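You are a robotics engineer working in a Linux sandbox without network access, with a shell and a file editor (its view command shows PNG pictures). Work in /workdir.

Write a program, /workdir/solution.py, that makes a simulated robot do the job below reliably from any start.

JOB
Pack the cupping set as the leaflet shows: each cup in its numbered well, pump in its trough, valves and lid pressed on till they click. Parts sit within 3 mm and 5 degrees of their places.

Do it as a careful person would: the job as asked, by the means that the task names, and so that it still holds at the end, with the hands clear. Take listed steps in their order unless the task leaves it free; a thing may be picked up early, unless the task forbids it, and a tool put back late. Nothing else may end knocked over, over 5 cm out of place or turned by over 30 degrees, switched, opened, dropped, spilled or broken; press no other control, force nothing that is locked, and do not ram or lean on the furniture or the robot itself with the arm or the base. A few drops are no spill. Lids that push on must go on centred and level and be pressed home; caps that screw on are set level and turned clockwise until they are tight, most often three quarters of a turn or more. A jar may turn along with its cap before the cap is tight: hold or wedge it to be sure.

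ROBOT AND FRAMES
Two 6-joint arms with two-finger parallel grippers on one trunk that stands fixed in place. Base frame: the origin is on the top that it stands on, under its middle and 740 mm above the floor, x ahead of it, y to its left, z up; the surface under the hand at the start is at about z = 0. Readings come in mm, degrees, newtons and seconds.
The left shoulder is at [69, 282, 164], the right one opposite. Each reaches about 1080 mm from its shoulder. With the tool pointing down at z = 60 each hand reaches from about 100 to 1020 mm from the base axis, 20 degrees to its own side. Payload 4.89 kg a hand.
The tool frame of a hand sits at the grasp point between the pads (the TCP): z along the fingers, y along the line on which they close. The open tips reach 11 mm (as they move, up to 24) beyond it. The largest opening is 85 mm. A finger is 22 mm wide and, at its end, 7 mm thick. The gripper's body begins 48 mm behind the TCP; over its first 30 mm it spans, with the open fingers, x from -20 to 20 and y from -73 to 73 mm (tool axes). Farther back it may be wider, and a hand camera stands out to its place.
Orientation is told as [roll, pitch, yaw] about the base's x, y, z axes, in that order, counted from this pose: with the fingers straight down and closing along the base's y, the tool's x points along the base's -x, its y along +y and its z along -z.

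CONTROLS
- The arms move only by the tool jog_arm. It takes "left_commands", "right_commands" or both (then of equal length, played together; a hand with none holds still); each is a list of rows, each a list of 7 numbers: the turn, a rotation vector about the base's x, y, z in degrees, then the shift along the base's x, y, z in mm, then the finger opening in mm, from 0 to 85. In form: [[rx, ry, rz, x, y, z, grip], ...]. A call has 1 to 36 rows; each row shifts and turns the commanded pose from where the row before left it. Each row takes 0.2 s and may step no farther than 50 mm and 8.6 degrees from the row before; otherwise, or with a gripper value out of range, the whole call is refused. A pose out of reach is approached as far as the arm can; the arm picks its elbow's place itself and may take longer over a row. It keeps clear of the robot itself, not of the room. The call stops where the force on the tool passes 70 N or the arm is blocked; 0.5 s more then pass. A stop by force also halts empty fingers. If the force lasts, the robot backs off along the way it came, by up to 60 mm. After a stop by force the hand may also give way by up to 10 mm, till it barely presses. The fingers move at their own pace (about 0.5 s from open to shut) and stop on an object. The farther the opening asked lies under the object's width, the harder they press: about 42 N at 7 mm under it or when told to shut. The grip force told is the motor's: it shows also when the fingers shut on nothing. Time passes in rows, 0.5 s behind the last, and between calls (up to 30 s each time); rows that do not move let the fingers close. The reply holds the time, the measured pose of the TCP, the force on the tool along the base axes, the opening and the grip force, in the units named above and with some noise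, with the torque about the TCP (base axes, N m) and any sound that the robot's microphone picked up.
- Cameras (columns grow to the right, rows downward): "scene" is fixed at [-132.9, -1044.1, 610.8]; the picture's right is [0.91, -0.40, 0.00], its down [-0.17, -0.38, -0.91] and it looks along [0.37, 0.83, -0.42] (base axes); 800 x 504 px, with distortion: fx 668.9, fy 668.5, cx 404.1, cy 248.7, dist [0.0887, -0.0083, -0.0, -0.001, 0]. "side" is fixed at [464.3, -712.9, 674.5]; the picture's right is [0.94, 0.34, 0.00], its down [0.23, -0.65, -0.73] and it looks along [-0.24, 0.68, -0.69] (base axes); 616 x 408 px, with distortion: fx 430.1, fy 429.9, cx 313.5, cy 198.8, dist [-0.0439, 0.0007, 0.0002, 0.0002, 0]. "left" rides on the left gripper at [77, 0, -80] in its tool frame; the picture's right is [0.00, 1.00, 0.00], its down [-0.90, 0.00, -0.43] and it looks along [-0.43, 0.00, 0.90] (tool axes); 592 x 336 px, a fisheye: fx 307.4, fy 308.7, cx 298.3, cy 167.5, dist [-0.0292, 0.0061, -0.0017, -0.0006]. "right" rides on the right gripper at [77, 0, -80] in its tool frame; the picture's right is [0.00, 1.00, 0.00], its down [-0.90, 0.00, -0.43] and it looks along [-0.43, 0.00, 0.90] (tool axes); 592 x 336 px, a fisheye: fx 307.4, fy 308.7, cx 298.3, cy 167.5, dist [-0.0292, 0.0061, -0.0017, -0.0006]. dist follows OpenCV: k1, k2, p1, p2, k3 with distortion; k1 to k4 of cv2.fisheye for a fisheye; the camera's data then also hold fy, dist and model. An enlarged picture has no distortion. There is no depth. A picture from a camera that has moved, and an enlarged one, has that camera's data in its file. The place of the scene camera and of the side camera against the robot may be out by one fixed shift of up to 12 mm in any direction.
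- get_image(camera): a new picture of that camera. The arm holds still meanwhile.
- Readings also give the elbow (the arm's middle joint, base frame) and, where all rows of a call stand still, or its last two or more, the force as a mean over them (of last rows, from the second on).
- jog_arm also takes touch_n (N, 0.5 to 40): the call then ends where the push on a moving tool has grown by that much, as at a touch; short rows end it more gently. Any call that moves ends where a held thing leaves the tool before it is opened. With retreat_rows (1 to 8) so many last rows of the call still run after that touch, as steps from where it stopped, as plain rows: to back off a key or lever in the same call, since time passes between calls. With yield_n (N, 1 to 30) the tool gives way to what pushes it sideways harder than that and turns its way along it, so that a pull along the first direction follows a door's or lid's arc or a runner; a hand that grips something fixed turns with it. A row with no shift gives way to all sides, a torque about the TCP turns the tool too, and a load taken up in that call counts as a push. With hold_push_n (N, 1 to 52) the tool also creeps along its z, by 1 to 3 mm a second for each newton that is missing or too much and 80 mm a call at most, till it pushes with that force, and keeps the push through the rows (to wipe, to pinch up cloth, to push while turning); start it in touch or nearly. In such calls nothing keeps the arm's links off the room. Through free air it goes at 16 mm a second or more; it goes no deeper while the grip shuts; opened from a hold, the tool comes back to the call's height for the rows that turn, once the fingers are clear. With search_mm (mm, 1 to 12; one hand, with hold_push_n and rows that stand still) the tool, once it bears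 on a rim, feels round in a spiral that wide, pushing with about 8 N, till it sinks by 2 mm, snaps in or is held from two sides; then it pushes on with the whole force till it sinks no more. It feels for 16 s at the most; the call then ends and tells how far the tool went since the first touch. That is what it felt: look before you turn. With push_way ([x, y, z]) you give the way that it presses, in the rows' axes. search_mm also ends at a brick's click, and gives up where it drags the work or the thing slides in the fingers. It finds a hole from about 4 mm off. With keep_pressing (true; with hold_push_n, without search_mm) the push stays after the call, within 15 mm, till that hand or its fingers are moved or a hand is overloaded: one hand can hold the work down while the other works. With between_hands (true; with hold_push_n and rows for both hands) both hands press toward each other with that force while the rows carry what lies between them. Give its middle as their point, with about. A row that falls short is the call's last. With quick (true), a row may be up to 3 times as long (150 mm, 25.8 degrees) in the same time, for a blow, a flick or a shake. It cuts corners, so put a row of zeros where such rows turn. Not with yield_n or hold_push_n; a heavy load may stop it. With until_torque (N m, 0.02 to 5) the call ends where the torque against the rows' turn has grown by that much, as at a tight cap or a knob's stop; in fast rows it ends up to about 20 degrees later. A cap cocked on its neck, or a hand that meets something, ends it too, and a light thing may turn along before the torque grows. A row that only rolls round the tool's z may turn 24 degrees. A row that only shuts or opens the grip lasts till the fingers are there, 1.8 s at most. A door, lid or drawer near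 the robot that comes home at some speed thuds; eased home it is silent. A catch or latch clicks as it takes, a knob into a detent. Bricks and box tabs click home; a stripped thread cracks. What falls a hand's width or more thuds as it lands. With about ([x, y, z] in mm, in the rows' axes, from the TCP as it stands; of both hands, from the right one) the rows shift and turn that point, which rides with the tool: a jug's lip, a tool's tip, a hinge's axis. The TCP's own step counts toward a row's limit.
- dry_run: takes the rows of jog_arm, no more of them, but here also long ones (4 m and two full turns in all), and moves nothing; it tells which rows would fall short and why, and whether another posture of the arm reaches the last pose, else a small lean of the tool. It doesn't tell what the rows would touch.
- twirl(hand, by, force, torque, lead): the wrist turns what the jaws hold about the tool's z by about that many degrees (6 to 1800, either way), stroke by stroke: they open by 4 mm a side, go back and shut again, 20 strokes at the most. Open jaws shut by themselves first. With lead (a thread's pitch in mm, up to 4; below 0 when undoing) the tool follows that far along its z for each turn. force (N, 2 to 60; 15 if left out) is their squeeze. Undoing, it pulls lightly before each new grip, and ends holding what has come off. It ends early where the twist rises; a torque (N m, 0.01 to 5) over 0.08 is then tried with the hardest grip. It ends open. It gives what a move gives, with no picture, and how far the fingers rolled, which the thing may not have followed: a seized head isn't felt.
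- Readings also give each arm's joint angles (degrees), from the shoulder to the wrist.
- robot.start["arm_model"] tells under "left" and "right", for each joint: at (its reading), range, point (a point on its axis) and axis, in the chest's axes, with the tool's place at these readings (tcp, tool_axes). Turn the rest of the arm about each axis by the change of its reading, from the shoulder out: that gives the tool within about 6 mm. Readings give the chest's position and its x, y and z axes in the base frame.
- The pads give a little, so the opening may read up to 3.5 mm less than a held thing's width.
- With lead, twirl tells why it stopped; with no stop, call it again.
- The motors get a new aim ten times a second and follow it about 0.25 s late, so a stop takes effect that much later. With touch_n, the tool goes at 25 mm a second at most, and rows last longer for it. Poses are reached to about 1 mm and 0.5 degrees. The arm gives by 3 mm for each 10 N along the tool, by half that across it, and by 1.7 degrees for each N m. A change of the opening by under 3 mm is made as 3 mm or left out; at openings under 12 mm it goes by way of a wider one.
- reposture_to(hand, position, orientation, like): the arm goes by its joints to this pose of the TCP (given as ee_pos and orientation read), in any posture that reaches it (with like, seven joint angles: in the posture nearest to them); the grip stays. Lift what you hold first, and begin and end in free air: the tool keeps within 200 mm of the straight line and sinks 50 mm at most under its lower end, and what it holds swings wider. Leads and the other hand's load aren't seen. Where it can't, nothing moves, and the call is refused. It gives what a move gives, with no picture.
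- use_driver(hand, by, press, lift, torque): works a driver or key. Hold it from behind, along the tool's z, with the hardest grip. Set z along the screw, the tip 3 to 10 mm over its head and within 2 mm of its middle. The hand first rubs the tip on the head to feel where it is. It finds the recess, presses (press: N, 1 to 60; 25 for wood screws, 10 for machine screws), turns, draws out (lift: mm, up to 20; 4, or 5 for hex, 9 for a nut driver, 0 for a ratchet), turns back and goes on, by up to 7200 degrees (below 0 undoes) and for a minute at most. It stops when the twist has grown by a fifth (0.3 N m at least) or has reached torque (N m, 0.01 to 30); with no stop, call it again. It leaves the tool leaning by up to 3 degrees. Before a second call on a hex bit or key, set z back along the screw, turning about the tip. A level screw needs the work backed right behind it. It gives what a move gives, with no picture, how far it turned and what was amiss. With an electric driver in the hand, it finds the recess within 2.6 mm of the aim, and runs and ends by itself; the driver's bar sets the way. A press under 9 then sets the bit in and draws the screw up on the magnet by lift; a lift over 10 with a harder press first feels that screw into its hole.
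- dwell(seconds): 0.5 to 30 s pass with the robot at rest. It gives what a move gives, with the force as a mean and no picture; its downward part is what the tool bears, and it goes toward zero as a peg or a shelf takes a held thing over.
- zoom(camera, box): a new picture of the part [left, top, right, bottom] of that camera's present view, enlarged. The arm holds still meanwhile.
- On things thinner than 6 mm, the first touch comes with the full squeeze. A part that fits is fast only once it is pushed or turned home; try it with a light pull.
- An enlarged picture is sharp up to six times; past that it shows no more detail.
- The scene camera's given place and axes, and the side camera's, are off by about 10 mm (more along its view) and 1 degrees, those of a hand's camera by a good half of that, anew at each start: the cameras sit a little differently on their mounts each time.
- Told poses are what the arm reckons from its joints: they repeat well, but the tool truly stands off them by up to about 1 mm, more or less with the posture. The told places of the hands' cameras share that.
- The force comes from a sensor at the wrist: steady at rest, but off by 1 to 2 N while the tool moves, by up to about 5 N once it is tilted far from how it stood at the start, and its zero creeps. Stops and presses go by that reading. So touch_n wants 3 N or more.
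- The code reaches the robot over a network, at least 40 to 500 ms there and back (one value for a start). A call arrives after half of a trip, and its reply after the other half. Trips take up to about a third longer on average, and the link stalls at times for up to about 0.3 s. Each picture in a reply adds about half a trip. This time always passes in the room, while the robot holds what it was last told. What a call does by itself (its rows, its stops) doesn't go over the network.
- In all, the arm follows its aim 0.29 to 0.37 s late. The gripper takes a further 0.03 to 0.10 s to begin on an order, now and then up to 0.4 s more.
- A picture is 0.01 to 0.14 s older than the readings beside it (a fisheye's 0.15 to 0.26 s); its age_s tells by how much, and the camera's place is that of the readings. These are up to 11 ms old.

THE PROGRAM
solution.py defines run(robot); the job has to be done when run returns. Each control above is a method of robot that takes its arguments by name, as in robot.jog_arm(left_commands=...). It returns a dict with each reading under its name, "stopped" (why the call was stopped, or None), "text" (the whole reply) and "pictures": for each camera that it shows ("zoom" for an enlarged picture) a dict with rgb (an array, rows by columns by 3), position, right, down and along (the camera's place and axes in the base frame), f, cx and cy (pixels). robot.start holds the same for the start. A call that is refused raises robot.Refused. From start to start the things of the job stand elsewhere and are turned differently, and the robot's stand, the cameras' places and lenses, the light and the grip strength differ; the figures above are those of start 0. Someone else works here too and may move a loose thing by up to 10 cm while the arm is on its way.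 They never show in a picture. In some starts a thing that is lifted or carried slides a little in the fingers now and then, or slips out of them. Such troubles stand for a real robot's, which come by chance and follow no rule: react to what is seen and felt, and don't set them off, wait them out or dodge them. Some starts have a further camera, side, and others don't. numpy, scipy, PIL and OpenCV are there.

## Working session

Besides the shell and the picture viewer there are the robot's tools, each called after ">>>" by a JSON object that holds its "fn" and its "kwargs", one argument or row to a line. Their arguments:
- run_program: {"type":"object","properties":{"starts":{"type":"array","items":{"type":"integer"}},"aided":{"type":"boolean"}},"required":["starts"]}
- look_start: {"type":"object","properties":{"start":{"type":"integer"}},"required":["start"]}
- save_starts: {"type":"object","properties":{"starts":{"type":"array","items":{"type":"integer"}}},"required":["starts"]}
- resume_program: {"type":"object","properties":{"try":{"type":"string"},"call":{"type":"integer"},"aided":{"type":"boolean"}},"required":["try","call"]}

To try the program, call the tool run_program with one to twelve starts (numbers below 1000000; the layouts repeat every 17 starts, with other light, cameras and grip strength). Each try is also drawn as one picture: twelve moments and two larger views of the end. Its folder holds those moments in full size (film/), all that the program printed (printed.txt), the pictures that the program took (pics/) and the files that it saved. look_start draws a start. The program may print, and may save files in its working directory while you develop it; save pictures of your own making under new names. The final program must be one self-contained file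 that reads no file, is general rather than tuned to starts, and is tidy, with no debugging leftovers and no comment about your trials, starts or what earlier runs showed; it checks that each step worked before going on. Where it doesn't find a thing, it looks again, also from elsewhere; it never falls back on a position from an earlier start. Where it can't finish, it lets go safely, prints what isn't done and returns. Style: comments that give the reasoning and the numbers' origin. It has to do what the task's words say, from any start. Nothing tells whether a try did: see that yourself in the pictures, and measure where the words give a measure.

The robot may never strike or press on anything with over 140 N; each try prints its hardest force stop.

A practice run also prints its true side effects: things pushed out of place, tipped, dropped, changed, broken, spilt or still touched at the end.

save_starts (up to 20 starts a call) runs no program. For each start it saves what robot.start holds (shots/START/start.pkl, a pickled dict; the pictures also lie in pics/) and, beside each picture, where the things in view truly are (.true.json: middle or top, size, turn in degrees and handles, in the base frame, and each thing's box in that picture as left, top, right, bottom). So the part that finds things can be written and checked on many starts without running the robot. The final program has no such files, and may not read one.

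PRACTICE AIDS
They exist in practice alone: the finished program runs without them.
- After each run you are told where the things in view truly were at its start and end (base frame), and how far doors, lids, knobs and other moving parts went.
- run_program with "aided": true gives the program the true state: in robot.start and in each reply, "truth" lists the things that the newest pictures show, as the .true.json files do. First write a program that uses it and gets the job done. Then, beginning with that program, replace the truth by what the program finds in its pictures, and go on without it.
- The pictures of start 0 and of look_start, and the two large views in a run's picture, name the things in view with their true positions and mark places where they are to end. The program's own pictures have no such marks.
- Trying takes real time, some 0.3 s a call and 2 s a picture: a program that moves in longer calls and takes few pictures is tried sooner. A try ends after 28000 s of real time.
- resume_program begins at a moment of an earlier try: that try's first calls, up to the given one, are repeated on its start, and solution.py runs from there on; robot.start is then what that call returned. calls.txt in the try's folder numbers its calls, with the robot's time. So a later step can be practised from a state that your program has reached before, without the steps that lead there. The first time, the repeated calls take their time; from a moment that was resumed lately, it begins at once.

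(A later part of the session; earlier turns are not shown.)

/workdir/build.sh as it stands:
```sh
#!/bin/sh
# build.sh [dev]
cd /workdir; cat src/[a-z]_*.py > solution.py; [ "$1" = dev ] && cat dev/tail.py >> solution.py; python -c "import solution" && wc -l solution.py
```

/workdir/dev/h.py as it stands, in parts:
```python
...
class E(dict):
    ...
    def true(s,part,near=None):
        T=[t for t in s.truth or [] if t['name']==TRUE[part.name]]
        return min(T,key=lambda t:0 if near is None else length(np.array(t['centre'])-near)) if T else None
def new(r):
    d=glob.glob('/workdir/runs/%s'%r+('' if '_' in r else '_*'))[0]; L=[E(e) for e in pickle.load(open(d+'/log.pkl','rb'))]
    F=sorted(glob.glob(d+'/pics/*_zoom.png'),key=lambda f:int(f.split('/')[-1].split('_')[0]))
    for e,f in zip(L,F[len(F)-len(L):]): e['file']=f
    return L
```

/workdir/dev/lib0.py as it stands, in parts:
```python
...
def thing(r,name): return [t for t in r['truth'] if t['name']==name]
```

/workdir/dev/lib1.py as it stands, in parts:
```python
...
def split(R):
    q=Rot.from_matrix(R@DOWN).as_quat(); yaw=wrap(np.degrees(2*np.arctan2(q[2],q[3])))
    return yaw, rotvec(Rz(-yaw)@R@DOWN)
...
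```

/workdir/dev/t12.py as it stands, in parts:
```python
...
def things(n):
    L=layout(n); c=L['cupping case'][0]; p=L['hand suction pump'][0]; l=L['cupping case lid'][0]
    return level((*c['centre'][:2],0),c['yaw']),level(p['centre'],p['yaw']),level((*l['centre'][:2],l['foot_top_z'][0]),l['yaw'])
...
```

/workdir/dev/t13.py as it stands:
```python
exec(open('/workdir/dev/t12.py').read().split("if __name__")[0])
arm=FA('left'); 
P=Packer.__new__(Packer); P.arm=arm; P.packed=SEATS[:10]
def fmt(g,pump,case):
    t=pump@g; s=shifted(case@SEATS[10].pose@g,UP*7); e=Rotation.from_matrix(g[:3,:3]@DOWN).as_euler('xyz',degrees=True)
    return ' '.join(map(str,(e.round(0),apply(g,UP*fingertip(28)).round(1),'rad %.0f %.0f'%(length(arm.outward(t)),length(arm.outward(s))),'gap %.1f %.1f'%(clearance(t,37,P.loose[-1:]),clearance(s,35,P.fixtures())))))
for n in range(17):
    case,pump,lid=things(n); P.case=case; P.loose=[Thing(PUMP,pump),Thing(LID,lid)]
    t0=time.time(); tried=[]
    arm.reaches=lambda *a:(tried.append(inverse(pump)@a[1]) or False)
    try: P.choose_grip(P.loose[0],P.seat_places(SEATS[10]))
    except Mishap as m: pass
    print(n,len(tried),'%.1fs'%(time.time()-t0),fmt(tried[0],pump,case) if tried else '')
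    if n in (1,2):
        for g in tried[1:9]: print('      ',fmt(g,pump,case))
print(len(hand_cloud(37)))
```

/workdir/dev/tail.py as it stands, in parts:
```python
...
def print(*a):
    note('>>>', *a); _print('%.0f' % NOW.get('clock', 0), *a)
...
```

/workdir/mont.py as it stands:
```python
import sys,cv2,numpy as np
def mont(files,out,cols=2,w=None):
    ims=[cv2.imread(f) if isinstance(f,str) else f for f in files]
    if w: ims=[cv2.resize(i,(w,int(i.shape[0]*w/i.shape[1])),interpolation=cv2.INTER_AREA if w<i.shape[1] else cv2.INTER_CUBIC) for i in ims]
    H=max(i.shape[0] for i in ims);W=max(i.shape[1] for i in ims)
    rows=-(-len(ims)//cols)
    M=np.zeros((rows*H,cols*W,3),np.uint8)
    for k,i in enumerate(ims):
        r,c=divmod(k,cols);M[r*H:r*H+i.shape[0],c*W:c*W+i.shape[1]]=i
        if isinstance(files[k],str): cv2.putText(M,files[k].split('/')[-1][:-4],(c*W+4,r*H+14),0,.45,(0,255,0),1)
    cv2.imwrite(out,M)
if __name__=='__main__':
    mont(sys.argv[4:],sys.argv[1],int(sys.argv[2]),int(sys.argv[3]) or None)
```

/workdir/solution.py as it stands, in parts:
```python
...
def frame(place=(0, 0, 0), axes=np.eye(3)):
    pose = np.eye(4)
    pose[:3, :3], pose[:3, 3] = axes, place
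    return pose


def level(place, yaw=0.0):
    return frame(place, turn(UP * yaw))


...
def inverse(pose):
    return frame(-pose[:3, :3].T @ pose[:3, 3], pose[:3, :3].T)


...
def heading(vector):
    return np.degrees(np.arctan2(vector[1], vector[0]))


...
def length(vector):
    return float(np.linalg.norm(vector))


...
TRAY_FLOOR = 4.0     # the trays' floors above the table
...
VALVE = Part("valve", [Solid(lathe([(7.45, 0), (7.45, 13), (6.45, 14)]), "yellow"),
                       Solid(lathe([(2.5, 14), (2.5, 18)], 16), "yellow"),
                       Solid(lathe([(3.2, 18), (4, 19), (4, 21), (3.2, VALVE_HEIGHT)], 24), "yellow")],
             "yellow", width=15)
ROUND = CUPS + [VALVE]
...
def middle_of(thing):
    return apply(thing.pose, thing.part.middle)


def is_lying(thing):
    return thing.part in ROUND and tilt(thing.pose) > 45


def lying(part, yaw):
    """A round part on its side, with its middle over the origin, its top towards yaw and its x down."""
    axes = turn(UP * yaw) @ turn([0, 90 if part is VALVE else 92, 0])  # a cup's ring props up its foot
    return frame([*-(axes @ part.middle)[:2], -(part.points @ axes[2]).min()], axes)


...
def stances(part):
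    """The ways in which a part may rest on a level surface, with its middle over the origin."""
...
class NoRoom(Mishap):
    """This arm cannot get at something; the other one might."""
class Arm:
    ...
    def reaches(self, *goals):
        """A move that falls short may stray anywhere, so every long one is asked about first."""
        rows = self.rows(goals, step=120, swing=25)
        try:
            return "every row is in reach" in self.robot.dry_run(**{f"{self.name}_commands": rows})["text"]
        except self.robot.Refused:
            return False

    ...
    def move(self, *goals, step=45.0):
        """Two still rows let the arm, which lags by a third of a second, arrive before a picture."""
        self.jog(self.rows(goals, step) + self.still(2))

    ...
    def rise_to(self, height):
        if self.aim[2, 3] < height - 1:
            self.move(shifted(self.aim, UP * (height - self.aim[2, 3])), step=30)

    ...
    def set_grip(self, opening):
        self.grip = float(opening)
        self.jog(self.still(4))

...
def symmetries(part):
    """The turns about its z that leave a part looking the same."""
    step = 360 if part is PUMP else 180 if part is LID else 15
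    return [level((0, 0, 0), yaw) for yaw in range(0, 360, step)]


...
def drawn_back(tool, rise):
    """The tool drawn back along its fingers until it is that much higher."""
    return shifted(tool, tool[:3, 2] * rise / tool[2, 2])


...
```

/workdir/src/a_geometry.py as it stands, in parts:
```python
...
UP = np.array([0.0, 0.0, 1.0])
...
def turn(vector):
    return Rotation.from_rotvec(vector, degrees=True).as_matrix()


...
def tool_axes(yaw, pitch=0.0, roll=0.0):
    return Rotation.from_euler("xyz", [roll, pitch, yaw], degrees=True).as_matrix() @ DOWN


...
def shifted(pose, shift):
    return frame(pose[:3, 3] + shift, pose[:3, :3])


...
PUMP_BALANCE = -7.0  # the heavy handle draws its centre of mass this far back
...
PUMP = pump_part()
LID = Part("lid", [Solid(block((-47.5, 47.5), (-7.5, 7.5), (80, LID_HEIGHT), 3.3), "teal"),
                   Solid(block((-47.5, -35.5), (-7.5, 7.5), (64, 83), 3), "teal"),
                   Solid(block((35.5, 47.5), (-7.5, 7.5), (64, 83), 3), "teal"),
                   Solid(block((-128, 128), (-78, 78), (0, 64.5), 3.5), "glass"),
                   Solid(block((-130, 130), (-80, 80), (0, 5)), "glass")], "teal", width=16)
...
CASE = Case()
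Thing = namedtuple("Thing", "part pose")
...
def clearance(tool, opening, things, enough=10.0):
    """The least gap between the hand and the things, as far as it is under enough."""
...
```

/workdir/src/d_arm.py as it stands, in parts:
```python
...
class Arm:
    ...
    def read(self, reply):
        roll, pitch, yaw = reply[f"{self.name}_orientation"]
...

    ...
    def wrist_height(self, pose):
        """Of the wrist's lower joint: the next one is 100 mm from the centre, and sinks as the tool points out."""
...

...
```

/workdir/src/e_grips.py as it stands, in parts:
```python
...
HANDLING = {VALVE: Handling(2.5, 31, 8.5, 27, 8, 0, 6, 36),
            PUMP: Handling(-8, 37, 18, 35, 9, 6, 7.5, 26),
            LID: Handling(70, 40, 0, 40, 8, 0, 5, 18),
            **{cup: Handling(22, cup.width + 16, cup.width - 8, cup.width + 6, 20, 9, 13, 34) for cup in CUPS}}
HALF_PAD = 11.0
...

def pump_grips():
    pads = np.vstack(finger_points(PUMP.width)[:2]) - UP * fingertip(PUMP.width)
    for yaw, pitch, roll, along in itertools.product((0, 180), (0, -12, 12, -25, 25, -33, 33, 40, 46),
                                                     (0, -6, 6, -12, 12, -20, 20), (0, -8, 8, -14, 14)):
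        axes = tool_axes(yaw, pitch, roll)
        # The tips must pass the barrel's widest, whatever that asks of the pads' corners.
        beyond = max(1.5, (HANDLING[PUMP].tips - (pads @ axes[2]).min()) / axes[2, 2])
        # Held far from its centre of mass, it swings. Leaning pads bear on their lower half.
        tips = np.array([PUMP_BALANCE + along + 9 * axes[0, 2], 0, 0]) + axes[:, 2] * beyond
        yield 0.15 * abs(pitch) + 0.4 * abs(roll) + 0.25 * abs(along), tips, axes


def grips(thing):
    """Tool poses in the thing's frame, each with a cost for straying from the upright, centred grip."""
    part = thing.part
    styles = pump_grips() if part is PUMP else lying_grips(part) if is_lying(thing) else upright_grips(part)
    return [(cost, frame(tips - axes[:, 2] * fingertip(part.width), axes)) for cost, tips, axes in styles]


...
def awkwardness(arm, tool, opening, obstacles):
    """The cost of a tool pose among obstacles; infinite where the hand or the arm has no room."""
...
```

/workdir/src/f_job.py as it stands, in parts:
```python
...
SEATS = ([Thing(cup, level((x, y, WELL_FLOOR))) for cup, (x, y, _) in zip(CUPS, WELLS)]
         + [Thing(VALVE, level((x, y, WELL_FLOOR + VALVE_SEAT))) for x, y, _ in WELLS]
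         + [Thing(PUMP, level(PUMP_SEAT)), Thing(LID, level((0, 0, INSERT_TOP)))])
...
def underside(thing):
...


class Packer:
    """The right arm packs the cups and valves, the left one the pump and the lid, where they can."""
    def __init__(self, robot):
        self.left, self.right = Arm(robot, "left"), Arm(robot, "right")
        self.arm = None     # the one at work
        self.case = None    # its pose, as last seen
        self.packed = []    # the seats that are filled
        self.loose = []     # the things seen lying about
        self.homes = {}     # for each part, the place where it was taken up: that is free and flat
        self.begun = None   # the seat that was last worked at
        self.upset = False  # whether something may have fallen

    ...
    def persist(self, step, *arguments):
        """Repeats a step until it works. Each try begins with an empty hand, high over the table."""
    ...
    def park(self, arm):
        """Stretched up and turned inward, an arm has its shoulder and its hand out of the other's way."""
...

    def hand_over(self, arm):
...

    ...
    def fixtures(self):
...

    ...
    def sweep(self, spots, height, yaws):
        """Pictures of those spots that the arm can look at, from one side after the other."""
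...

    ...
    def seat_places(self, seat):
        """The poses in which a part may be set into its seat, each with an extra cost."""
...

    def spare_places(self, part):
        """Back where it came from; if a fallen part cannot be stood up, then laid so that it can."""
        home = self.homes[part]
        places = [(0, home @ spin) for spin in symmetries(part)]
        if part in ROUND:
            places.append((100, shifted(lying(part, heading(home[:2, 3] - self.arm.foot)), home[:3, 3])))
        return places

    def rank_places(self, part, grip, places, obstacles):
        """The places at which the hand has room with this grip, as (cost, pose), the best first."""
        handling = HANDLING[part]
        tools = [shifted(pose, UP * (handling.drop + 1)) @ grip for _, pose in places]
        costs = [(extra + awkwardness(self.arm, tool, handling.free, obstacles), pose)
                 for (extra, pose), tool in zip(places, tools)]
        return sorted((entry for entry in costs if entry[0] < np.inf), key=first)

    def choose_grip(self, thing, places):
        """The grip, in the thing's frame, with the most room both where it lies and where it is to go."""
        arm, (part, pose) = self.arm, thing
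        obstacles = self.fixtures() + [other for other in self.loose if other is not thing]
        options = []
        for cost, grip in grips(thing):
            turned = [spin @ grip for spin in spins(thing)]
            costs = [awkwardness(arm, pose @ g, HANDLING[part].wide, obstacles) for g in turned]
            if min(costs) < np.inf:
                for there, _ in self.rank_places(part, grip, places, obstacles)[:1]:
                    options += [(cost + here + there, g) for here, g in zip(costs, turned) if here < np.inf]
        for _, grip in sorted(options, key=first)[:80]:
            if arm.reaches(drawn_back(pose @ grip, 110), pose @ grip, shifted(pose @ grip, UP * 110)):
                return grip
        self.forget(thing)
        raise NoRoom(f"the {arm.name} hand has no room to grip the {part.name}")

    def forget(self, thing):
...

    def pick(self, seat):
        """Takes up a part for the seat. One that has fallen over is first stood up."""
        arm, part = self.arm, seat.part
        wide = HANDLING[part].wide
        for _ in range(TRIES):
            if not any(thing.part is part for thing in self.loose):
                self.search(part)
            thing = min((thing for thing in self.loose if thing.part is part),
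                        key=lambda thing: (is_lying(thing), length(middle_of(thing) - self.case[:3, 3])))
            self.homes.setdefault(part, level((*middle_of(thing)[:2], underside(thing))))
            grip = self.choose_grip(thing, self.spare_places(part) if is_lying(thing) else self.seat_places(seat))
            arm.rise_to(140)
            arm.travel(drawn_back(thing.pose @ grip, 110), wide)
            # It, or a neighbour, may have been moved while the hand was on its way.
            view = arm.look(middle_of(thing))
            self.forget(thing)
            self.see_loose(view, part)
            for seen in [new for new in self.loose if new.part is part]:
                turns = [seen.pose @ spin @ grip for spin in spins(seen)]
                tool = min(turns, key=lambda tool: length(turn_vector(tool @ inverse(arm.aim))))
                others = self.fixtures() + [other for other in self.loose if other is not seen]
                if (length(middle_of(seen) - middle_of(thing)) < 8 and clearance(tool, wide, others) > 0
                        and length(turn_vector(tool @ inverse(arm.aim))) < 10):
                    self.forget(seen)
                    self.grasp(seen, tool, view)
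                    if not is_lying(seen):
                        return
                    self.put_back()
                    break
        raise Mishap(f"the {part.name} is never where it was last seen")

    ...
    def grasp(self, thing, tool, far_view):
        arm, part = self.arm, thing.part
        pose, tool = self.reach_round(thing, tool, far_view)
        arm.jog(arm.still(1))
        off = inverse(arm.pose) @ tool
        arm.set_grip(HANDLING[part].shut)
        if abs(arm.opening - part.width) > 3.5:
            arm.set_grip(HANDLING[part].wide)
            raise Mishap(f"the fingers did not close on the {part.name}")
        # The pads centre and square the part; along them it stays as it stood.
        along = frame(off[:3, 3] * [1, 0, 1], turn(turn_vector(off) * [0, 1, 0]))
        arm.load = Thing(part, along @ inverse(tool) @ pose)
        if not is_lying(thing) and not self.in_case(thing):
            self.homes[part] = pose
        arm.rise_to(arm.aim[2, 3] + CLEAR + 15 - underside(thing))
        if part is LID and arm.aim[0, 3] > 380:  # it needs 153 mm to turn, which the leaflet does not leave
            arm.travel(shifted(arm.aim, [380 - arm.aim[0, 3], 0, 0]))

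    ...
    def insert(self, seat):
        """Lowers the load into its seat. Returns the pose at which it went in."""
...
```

View /workdir/view/a.png

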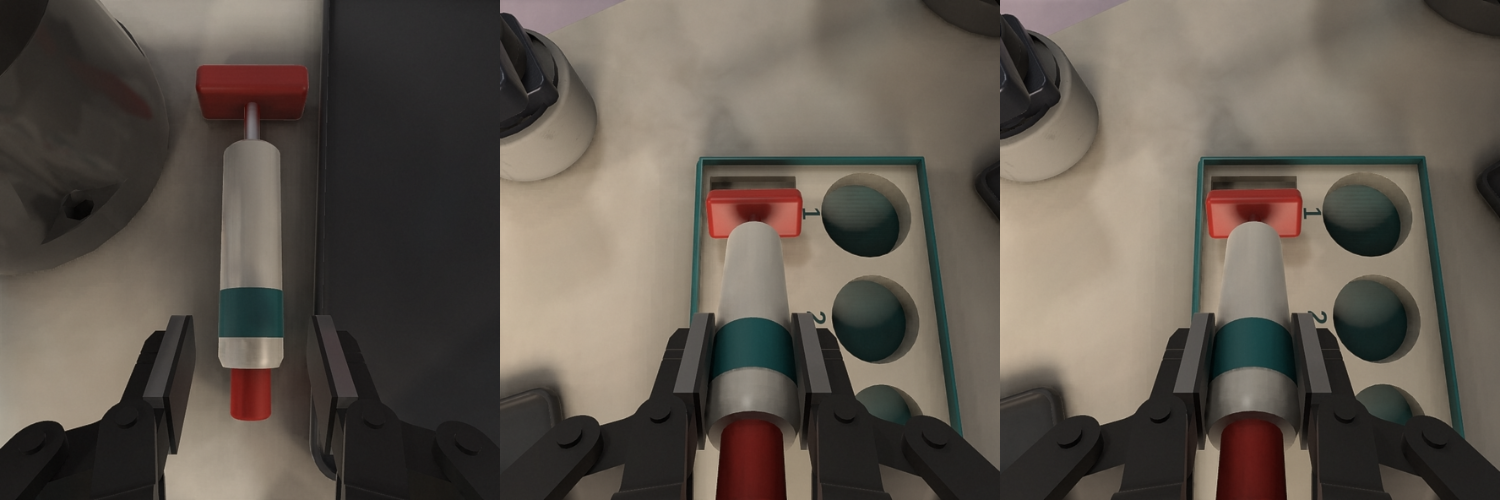

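```bash
cd /workdir; python - <<'E'
import re
s=open('src/e_grips.py').read()
a=s.index('def pump_grips'); b=s.index('def grips(')
s=s[:a]+'''def pump_grips():
    """The hand may lean along the barrel and roll about it. From about 30 mm off its balance, it swings."""
    for yaw, pitch, roll, along in itertools.product((0, 180), (0, -12, 12, -25, 25, -33, 33, 40, 48),
                                                     range(-15, 16, 5), range(-24, 25, 8)):
        axes, rolled = tool_axes(yaw, pitch), turn([roll, 0, 0])
        # A roll lowers one finger's back, 24.5 mm from the axis, and that must stay over the case's insert.
        depth = min(-HANDLING[PUMP].tips, (10.5 - 24.5 * abs(rolled[2, 1])) / rolled[2, 2])
        tips = HALF_PAD * axes[:, 0] * np.sign(round(axes[2, 0], 3)) - UP * depth
        barrel = np.outer(np.arange(-40, 40), [1, 0, 0])
        x, _, z = ((barrel - tips) @ axes).T
        borne = barrel[(np.abs(x) < HALF_PAD) & (z < 0), 0].mean()  # the middle of where the pads touch
        cost = 0.15 * abs(pitch) + 0.4 * abs(roll) + (along / 8) ** 2
        yield cost, rolled @ tips + [PUMP_BALANCE + along - borne, 0, 0], rolled @ axes


'''+s[b:]
open('src/e_grips.py','w').write(s)
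E
python dev/t13.py
```

```text
0 80 3.0s [ -0. -33.   0.] [-1.3  0.  -2. ] rad 290 328 gap 10.0 4.5
1 63 0.7s [-0. 48. -0.] [-6.9 -0.   0.2] rad 274 539 gap 10.0 4.4
       [-0. 48. -0.] [-14.9  -0.    0.2] rad 267 531 gap 10.0 4.4
       [-0. 48. -0.] [ 1.1 -0.   0.2] rad 282 546 gap 10.0 4.4
       [-0. 48. -0.] [-22.9  -0.    0.2] rad 260 524 gap 10.0 4.4
       [ 0. 40. -0.] [-5.9  0.  -0.9] rad 252 515 gap 10.0 4.5
       [ 0. 40. -0.] [ 2.1  0.  -0.9] rad 259 522 gap 10.0 4.5
       [-7. 48. -6.] [-6.9  0.   0.2] rad 282 532 gap 10.0 2.3
       [-7. 48. -6.] [-14.9   0.    0.2] rad 275 525 gap 10.0 2.3
       [-0. 48. -0.] [-30.9  -0.    0.2] rad 253 517 gap 10.0 4.4
2 49 1.9s [ 0. 40.  0.] [-5.9 -0.  -0.9] rad 279 486 gap 5.1 4.5
       [-0. 33.  0.] [-4.7 -0.  -2. ] rad 264 472 gap 5.4 4.5
       [ 0. 40.  0.] [ 2.1 -0.  -0.9] rad 284 490 gap 6.0 4.5
       [ 0. 40.  0.] [-13.9  -0.   -0.9] rad 274 481 gap 3.8 4.5
       [-0. 33.  0.] [ 3.3 -0.  -2. ] rad 269 477 gap 6.7 4.5
       [-0. 33.  0.] [-12.7  -0.   -2. ] rad 260 468 gap 4.2 4.5
       [ 0. 48. -0.] [-6.9  0.   0.2] rad 295 500 gap 3.5 4.4
       [-0. 25. -0.] [ 6.  -0.  -3.4] rad 253 462 gap 6.9 4.6
       [ 0. 48. -0.] [1.1 0.  0.2] rad 301 505 gap 4.9 4.4
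3 80 3.5s [  0.  12. 180.] [-5.7 -0.  -5.7] rad 308 390 gap 10.0 4.6
4 80 3.3s [  0.  12. 180.] [-5.7 -0.  -5.7] rad 283 439 gap 10.0 4.6
5 80 2.8s [ 0. 25. -0.] [-2.   0.  -3.4] rad 279 555 gap 10.0 4.6
6 80 2.6s [ -0. -33.  -0.] [-1.3  0.  -2. ] rad 290 385 gap 10.0 4.5
7 80 2.7s [  0.  40. 180.] [-0.1 -0.  -0.9] rad 277 384 gap 10.0 4.5
8 80 3.0s [  0.  25. 180.] [-4.   0.  -3.4] rad 294 613 gap 10.0 4.6
9 80 2.3s [-0. 25. -0.] [-10.    0.   -3.4] rad 278 497 gap 4.1 4.6
10 80 3.8s [0. 0. 0.] [-7.  0. -8.] rad 279 570 gap 10.0 4.6
11 80 3.1s [ 0. 33.  0.] [-12.7   0.   -2. ] rad 293 596 gap 10.0 4.5
12 80 2.5s [ 0. 25.  0.] [-10.   -0.   -3.4] rad 305 637 gap 10.0 4.6
13 80 2.6s [-0. 40. -0.] [-13.9   0.   -0.9] rad 282 388 gap 10.0 4.5
14 80 2.8s [  0. -12. 180.] [-8.3  0.  -5.7] rad 303 511 gap 5.4 4.6
15 80 3.8s [  0.   0. 180.] [ 1.  0. -8.] rad 278 534 gap 10.0 4.6
16 80 1.7s [ 0. 25.  0.] [-2.  -0.  -3.4] rad 280 527 gap 3.3 4.6
3092
```

```bash
cd /workdir; cat > dev/t18.py <<'E'
exec(open('/workdir/dev/t13.py').read().split("for n in range")[0])
n=1
case,pump,lid=things(n); P.case=case; P.loose=[Thing(PUMP,pump),Thing(LID,lid)]
keys=list(itertools.product((0, 180), (0, -12, 12, -25, 25, -33, 33, 40, 48),range(-15, 16, 5), range(-24, 25, 8)))
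for k,(c,g) in zip(keys,grips(P.loose[0])):
    if k[0]==0 and k[1]>=33 and k[2]<=0 and k[3]>=16:
        s=shifted(case@SEATS[10].pose@g,UP*7)
        print(k,'%.1f'%c,fmt(g,pump,case),'case %.1f'%clearance(s,35,[Thing(CASE,case)]),'wrist h %.0f'%arm.wrist_height(pump@g),'aw %.1f %.1f'%(awkwardness(arm,pump@g,37,P.loose[1:]),awkwardness(arm,s,35,P.fixtures())))
E
python dev/t18.py
```

```text
(0, 33, -15, 16) 14.9 [-18.  32. -10.] [1.8 0.4 1.6] rad 270 476 gap 10.0 2.0 case 2.0 wrist h 231 aw 5.9 15.2
(0, 33, -15, 24) 19.9 [-18.  32. -10.] [9.8 0.4 1.6] rad 276 483 gap 10.0 2.0 case 2.0 wrist h 231 aw 4.7 15.2
(0, 33, -10, 16) 12.9 [-12.  32.  -6.] [ 2.3 -0.1 -0.3] rad 258 483 gap 10.0 2.0 case 2.0 wrist h 233 aw 8.3 15.1
(0, 33, -10, 24) 17.9 [-12.  32.  -6.] [10.3 -0.1 -0.3] rad 264 491 gap 10.0 2.0 case 2.0 wrist h 233 aw 7.0 15.1
(0, 33, -5, 16) 10.9 [-6. 33. -3.] [ 3.3 -0.2 -2. ] rad 247 492 gap 10.0 2.4 case 2.4 wrist h 234 aw inf 12.7
(0, 33, -5, 24) 15.9 [-6. 33. -3.] [11.3 -0.2 -2. ] rad 254 499 gap 10.0 2.4 case 2.4 wrist h 234 aw 9.1 12.7
(0, 33, 0, 16) 8.9 [ 0. 33.  0.] [ 3.3  0.  -2. ] rad 237 500 gap 10.0 4.5 case 4.5 wrist h 235 aw inf 6.9
(0, 33, 0, 24) 13.9 [ 0. 33.  0.] [11.3  0.  -2. ] rad 244 507 gap 10.0 4.5 case 4.5 wrist h 235 aw inf 6.9
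(0, 40, -15, 16) 16.0 [-19.  38. -12.] [1.6 0.7 2.7] rad 287 502 gap 10.0 1.1 case 2.0 wrist h 213 aw 3.9 28.3
(0, 40, -15, 24) 21.0 [-19.  38. -12.] [9.6 0.7 2.7] rad 294 509 gap 10.0 -0.2 case 2.0 wrist h 213 aw 3.9 inf
(0, 40, -10, 16) 14.0 [-13.  39.  -8.] [1.6 0.1 0.7] rad 277 508 gap 10.0 2.0 case 2.0 wrist h 215 aw 4.6 15.5
(0, 40, -10, 24) 19.0 [-13.  39.  -8.] [9.6 0.1 0.7] rad 283 516 gap 10.0 2.0 case 2.0 wrist h 215 aw 3.9 15.5
(0, 40, -5, 16) 12.0 [-7. 40. -4.] [ 2.1 -0.1 -0.9] rad 267 515 gap 10.0 2.4 case 2.4 wrist h 216 aw 6.4 12.9
(0, 40, -5, 24) 17.0 [-7. 40. -4.] [10.1 -0.1 -0.9] rad 274 523 gap 10.0 2.4 case 2.4 wrist h 216 aw 5.0 12.9
(0, 40, 0, 16) 10.0 [ 0. 40.  0.] [ 2.1  0.  -0.9] rad 259 522 gap 10.0 4.5 case 4.5 wrist h 217 aw 8.1 7.0
(0, 40, 0, 24) 15.0 [ 0. 40.  0.] [10.1  0.  -0.9] rad 266 530 gap 10.0 4.5 case 4.5 wrist h 217 aw 6.7 7.0
(0, 48, -15, 16) 17.2 [-22.  46. -16.] [1.1 1.  3.7] rad 305 529 gap 10.0 -2.4 case 1.9 wrist h 190 aw 3.9 inf
(0, 48, -15, 24) 22.2 [-22.  46. -16.] [9.1 1.  3.7] rad 312 536 gap 10.0 -4.0 case 1.9 wrist h 190 aw 3.9 inf
(0, 48, -10, 16) 15.2 [-15.  47. -11.] [0.6 0.3 1.8] rad 296 534 gap 10.0 -1.0 case 1.9 wrist h 191 aw 3.9 inf
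(0, 48, -10, 24) 20.2 [-15.  47. -11.] [8.6 0.3 1.8] rad 303 541 gap 10.0 0.4 case 1.9 wrist h 191 aw 3.9 inf
(0, 48, -5, 16) 13.2 [-7. 48. -6.] [1.1 0.  0.2] rad 289 540 gap 10.0 2.3 case 2.3 wrist h 191 aw 3.9 13.2
(0, 48, -5, 24) 18.2 [-7. 48. -6.] [9.1 0.  0.2] rad 296 547 gap 10.0 2.3 case 2.3 wrist h 191 aw 3.9 13.2
(0, 48, 0, 16) 11.2 [ 0. 48.  0.] [1.1 0.  0.2] rad 282 546 gap 10.0 4.4 case 4.4 wrist h 192 aw 3.9 7.1
(0, 48, 0, 24) 16.2 [ 0. 48.  0.] [9.1 0.  0.2] rad 289 553 gap 10.0 3.7 case 4.4 wrist h 192 aw 3.9 8.4
```

```bash
cd /workdir; python - <<'E'
import json,glob
for f in glob.glob('shots/1/pics/*scene.true.json'):
    for t in json.load(open(f))['things']:
        if 'tray' in t['name'] or 'valve' in t['name']: print(t)
s=open('src/f_job.py').read()
s=s.replace('''        self.homes = {}     # for each part, the place where it was taken up: that is free and flat
''','''        self.homes = {}     # for each part, the place where it was last taken up
        self.vacated = []   # all such places on the tray of the cups and valves
''')
a=s.index('    def spare_places'); b=s.index('    def rank_places')
s=s[:a]+'''    def spare_places(self, part):
        """Places known to be free and flat: where it came from, and the cups' tray once that is empty."""
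        home = self.homes.get(part)
        places = [] if home is None else [(30, home @ spin) for spin in symmetries(part)]
        if part in ROUND:  # a fallen one that cannot be stood up at once is laid so that it can
            return places + [(100, shifted(lying(part, heading(home[:2, 3] - self.arm.foot)), home[:3, 3]))]
        middle = [*np.mean(self.vacated or [(310, -200)], axis=0), TRAY_FLOOR]
        return places + [(0, shifted(stance, middle)) for stance in stances(part)[::5]]

'''+s[b:]
s=s.replace('''        for _, grip in sorted(options, key=first)[:80]:
            if arm.reaches(drawn_back(pose @ grip, 110), pose @ grip, shifted(pose @ grip, UP * 110)):
                return grip
        self.forget(thing)
        raise NoRoom(f"the {arm.name} hand has no room to grip the {part.name}")
''','''        for _, grip in sorted(options, key=first)[:200]:
            tool = pose @ grip
            if arm.reaches(drawn_back(tool, 110), shifted(tool, -UP * 2), shifted(tool, UP * 110)):
                return grip
        return None

    def plan_grip(self, thing, seat):
        """A grip, and whether it serves for the seat. If none does, the thing is first set down elsewhere."""
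        part, places = thing.part, self.seat_places(seat)
        if not is_lying(thing) and (grip := self.choose_grip(thing, places)) is not None:
            return grip, True
        self.homes.setdefault(part, level((*middle_of(thing)[:2], underside(thing))) if is_lying(thing) else thing.pose)
        places = [(cost, pose) for cost, pose in self.spare_places(part)
                  if is_lying(thing) or cost < 100 and length((pose - thing.pose)[:2, 3]) > 30]
        if (grip := self.choose_grip(thing, places)) is not None:
            return grip, False
        self.forget(thing)
        raise NoRoom(f"the {self.arm.name} hand has no room to grip the {part.name}")
''')
s=s.replace('''            self.homes.setdefault(part, level((*middle_of(thing)[:2], underside(thing))))
            grip = self.choose_grip(thing, self.spare_places(part) if is_lying(thing) else self.seat_places(seat))
''','''            grip, serves = self.plan_grip(thing, seat)
''')
s=s.replace('''                    if not is_lying(seen):
                        return
''','''                    if serves:
                        return
''')
s=s.replace('''        home = self.homes.get(part)
        places = [] if home is None else [(30, home @ spin) for spin in symmetries(part)]
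''','''        home = self.homes[part]
        places = [(30, home @ spin) for spin in symmetries(part)]
''')
s=s.replace('''            self.homes[part] = pose
        arm.rise_to''','''            self.homes[part] = pose
            self.vacated += [pose[:2, 3]] if part in ROUND else []
        arm.rise_to''')
open('src/f_job.py','w').write(s)
E
./build.sh dev; cat >> solution.py <<'E'

def pack_all(self):
    arm = self.right; robot = arm.robot
    self.park(self.left); self.hand_over(arm); self.persist(self.calibrate_camera)
    rng = np.random.default_rng(int(arm.pose[0, 3] * 10))
    order = [SEATS[i] for i in (5, 6, 7, 0, 1, 2, 3, 4)]
    for seat in order:
        self.pick(seat)
        part = seat.part; home = self.homes[part]
        self.loose = [t for t in self.loose if t.part is not VALVE or part is not VALVE or True]
        for yaw in rng.permutation(12) * 30:
            pose = level((*home[:2, 3], 45 if part is not VALVE else 30), yaw) @ frame(axes=turn([0, 50, 0]))
            tools = [pose @ s @ inverse(arm.load.pose) for s in symmetries(part)]
            tools = [t for t in tools if abs(t[2, 1]) < 0.15 and awkwardness(arm, t, 60, []) < np.inf and arm.reaches(shifted(t, UP * 100), t)]
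            if tools: break
        arm.move(shifted(tools[0], UP * 100), tools[0]); arm.load = None; arm.set_grip(HANDLING[part].wide); arm.rise_to(200)
    for h, yaws in ((330, (-90, 90, 0)), (200, (-90, 90)), (130, (0,))):
        c = np.mean(self.vacated, 0)
        for v in self.sweep([c] if h > 300 else [c + (0, 70), c - (0, 70)], h, yaws): pass
Packer.pack_all = pack_all
E
```

```text
{'name': 'yellow valve', 'centre': [244.0, -115.0, 15.0], 'size': [15.0, 15.0, 22.0], 'yaw': 77.0, 'tilt': 0, 'foot_top_z': [4.0, 26.0], 'box': [352, 329, 361, 343]}
{'name': 'yellow valve', 'centre': [233.0, -160.0, 15.0], 'size': [15.0, 15.0, 22.0], 'yaw': 77.0, 'tilt': 0, 'foot_top_z': [4.0, 26.0], 'box': [343, 342, 352, 356]}
{'name': 'yellow valve', 'centre': [223.0, -204.0, 15.0], 'size': [15.0, 15.0, 22.0], 'yaw': 77.0, 'tilt': 0, 'foot_top_z': [4.0, 26.0], 'box': [333, 356, 343, 371]}
{'name': 'yellow valve', 'centre': [212.0, -249.0, 15.0], 'size': [15.0, 15.0, 22.0], 'yaw': 77.0, 'tilt': 0, 'foot_top_z': [4.0, 26.0], 'box': [322, 370, 332, 386]}
{'name': 'yellow valve', 'centre': [202.0, -294.0, 15.0], 'size': [15.0, 15.0, 22.0], 'yaw': 77.0, 'tilt': 0, 'foot_top_z': [4.0, 26.0], 'box': [310, 386, 321, 403]}
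{'name': 'black pump tray', 'centre': [366.0, 399.0, 7.0], 'size': [270.0, 300.0, 14.0], 'yaw': -91.0, 'tilt': 0, 'foot_top_z': [0.0, 14.0], 'box': [362, 214, 493, 262]}
{'name': 'black cupping tray', 'centre': [306.0, -224.0, 6.0], 'size': [270.0, 300.0, 12.0], 'yaw': -103.0, 'tilt': 0, 'foot_top_z': [0.0, 12.0], 'box': [265, 322, 494, 448]}
1508 solution.py
```

>>> {"fn": "run_program", "kwargs": {
  "starts": [4,9],
  "aided": true
}}

```text
start 4: the program ran to its end; ended at 329 s after 201 calls; force stops 0; side effects: none; picture: runs/026_start4/film.png
truly, at the start (base frame, mm): cupping case middle [267.0, 75.0, 17.0], turned 173.0 degrees; largest suction cup middle [416.0, -375.0, 36.0], turned -99.0 degrees; large suction cup middle [440.0, -217.0, 36.0], turned -99.0 degrees; middle suction cup middle [337.0, -327.0, 36.0], turned -99.0 degrees; small suction cup middle [433.0, -297.0, 36.0], turned -99.0 degrees; smallest suction cup middle [357.0, -229.0, 36.0], turned -99.0 degrees; hand suction pump middle [245.0, 270.0, 18.0], turned 93.0 degrees; yellow valve middle [264.0, -177.0, 15.0], turned 81.0 degrees; yellow valve middle [257.0, -223.0, 15.0], turned 81.0 degrees; yellow valve middle [250.0, -268.0, 15.0], turned 81.0 degrees; yellow valve middle [243.0, -314.0, 15.0], turned 81.0 degrees; yellow valve middle [236.0, -359.0, 15.0], turned 81.0 degrees; cupping case lid middle [450.0, 313.0, 58.0], turned -90.0 degrees; cupping set leaflet middle [635.0, 40.0, 133.0], turned -90.0 degrees; black cupping tray middle [334.0, -281.0, 6.0], turned -99.0 degrees; black pump tray middle [355.0, 345.0, 7.0], turned -90.0 degrees
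truly, at the end (base frame, mm): cupping case middle [267.0, 75.0, 17.0], turned 173.0 degrees; largest suction cup middle [527.0, -445.0, 28.0], turned -26.0 degrees; large suction cup middle [396.0, -176.0, 31.0], turned 106.0 degrees; middle suction cup middle [381.0, -359.0, 26.0], turned -165.0 degrees; small suction cup middle [445.0, -263.0, 23.0], turned 31.0 degrees; smallest suction cup middle [317.0, -182.0, 20.0], turned 2.0 degrees; hand suction pump middle [245.0, 270.0, 18.0], turned 93.0 degrees; yellow valve middle [277.0, -153.0, 11.0], turned 103.0 degrees; yellow valve middle [266.0, -187.0, 11.0], turned -70.0 degrees; yellow valve middle [243.0, -297.0, 11.0], turned 62.0 degrees; yellow valve middle [243.0, -314.0, 15.0], turned 81.0 degrees; yellow valve middle [236.0, -359.0, 15.0], turned 81.0 degrees; cupping case lid middle [450.0, 313.0, 58.0], turned -90.0 degrees
320 The cupping set is packed.

start 9: the program ran to its end; ended at 344 s after 203 calls; force stops 0; side effects: none; picture: runs/026_start9/film.png
truly, at the start (base frame, mm): cupping case middle [281.0, 38.0, 17.0], turned 20.0 degrees; largest suction cup middle [402.0, -397.0, 36.0], turned -106.0 degrees; large suction cup middle [445.0, -243.0, 36.0], turned -106.0 degrees; middle suction cup middle [330.0, -340.0, 36.0], turned -106.0 degrees; small suction cup middle [428.0, -321.0, 36.0], turned -106.0 degrees; smallest suction cup middle [361.0, -245.0, 36.0], turned -106.0 degrees; hand suction pump middle [279.0, 344.0, 18.0], turned -93.0 degrees; yellow valve middle [275.0, -183.0, 15.0], turned 74.0 degrees; yellow valve middle [262.0, -227.0, 15.0], turned 74.0 degrees; yellow valve middle [250.0, -271.0, 15.0], turned 74.0 degrees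; yellow valve middle [238.0, -316.0, 15.0], turned 74.0 degrees; yellow valve middle [225.0, -360.0, 15.0], turned 74.0 degrees; cupping case lid middle [419.0, 332.0, 62.0], turned -93.0 degrees; cupping set leaflet middle [634.0, 0.0, 133.0], turned -90.0 degrees; black pump tray middle [364.0, 335.0, 7.0], turned -93.0 degrees; black cupping tray middle [332.0, -294.0, 6.0], turned -106.0 degrees
truly, at the end (base frame, mm): cupping case middle [281.0, 38.0, 17.0], turned 20.0 degrees; largest suction cup middle [494.0, -462.0, 28.0], turned 28.0 degrees; large suction cup middle [403.0, -274.0, 29.0], turned 2.0 degrees; middle suction cup middle [388.0, -342.0, 26.0], turned -173.0 degrees; small suction cup middle [475.0, -416.0, 22.0], turned -16.0 degrees; smallest suction cup middle [362.0, -222.0, 20.0], turned -84.0 degrees; hand suction pump middle [279.0, 344.0, 18.0], turned -93.0 degrees; yellow valve middle [235.0, -176.0, 11.0], turned -161.0 degrees; yellow valve middle [260.0, -206.0, 11.0], turned -2.0 degrees; yellow valve middle [258.0, -326.0, 11.0], turned 57.0 degrees; yellow valve middle [238.0, -316.0, 15.0], turned 74.0 degrees; yellow valve middle [225.0, -360.0, 15.0], turned 74.0 degrees; cupping case lid middle [419.0, 332.0, 62.0], turned -93.0 degrees
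335 The cupping set is packed.
```

```bash
cd /workdir; cat > dev/t19.py <<'E'
exec(open('/workdir/dev/h.py').read())
ims=[]
for r in ('026_start4','026_start9'):
    L=new(r)
    print([ (i,e.tag,int(e.mp[2])) for i,e in enumerate(L)][-10:])
    for e in (L[-9],L[-6],L[-2]): ims.append(cv2.resize(cv2.imread(e.file),(600,600)))
    seen={}
    for e in L[-9:]:
        for t in e.truth:
            if 'cup' in t['name'] and 'suction' in t['name'] or 'valve' in t['name']: seen[(t['name'],tuple(t['centre']))]=t
    for t in seen.values(): print(t['name'],t['centre'],t['yaw'],t['tilt'],t['foot_top_z'],t['size'])
cv2.imwrite('/workdir/view/a.png',np.vstack([np.hstack(ims[:3]),np.hstack(ims[3:])]))
E
python dev/t19.py
```

```text
[(23, 'grasp/reach_round', 109), (24, 'sweep/overlook', 330), (25, 'sweep/overlook', 329), (26, 'sweep/overlook', 330), (27, 'sweep/overlook', 199), (28, 'sweep/overlook', 200), (29, 'sweep/overlook', 199), (30, 'sweep/overlook', 200), (31, 'sweep/overlook', 129), (32, 'sweep/overlook', 130)]
largest suction cup [527.0, -445.0, 28.0] -26.0 145 [-18.0, 74.0] [58.0, 56.0, 64.0]
large suction cup [396.0, -176.0, 31.0] 106.0 142 [-13.0, 75.0] [52.0, 50.0, 64.0]
middle suction cup [381.0, -359.0, 26.0] -165.0 90 [4.0, 48.0] [46.0, 44.0, 64.0]
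small suction cup [445.0, -263.0, 23.0] 31.0 90 [-4.0, 50.0] [40.0, 38.0, 64.0]
smallest suction cup [317.0, -182.0, 20.0] 2.0 90 [-3.0, 43.0] [34.0, 32.0, 64.0]
yellow valve [277.0, -153.0, 11.0] 103.0 95 [2.0, 21.0] [15.0, 15.0, 22.0]
yellow valve [266.0, -187.0, 11.0] -70.0 95 [1.0, 22.0] [15.0, 15.0, 22.0]
yellow valve [243.0, -297.0, 11.0] 62.0 95 [2.0, 21.0] [15.0, 15.0, 22.0]
yellow valve [243.0, -314.0, 15.0] 81.0 0 [4.0, 26.0] [15.0, 15.0, 22.0]
yellow valve [236.0, -359.0, 15.0] 81.0 0 [4.0, 26.0] [15.0, 15.0, 22.0]
[(24, 'grasp/reach_round', 107), (25, 'sweep/overlook', 330), (26, 'sweep/overlook', 330), (27, 'sweep/overlook', 329), (28, 'sweep/overlook', 199), (29, 'sweep/overlook', 199), (30, 'sweep/overlook', 200), (31, 'sweep/overlook', 199), (32, 'sweep/overlook', 129), (33, 'sweep/overlook', 129)]
largest suction cup [494.0, -462.0, 28.0] 28.0 145 [-21.0, 77.0] [58.0, 56.0, 64.0]
large suction cup [403.0, -274.0, 29.0] 2.0 90 [-7.0, 64.0] [52.0, 50.0, 64.0]
middle suction cup [388.0, -342.0, 26.0] -173.0 90 [-5.0, 57.0] [46.0, 44.0, 64.0]
small suction cup [475.0, -416.0, 22.0] -16.0 115 [-16.0, 60.0] [40.0, 38.0, 64.0]
smallest suction cup [362.0, -222.0, 20.0] -84.0 90 [-3.0, 43.0] [34.0, 32.0, 64.0]
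yellow valve [235.0, -176.0, 11.0] -161.0 95 [1.0, 22.0] [15.0, 15.0, 22.0]
yellow valve [260.0, -206.0, 11.0] -2.0 95 [1.0, 22.0] [15.0, 15.0, 22.0]
yellow valve [258.0, -326.0, 11.0] 57.0 95 [2.0, 21.0] [15.0, 15.0, 22.0]
yellow valve [238.0, -316.0, 15.0] 74.0 0 [4.0, 26.0] [15.0, 15.0, 22.0]
yellow valve [225.0, -360.0, 15.0] 74.0 0 [4.0, 26.0] [15.0, 15.0, 22.0]
```

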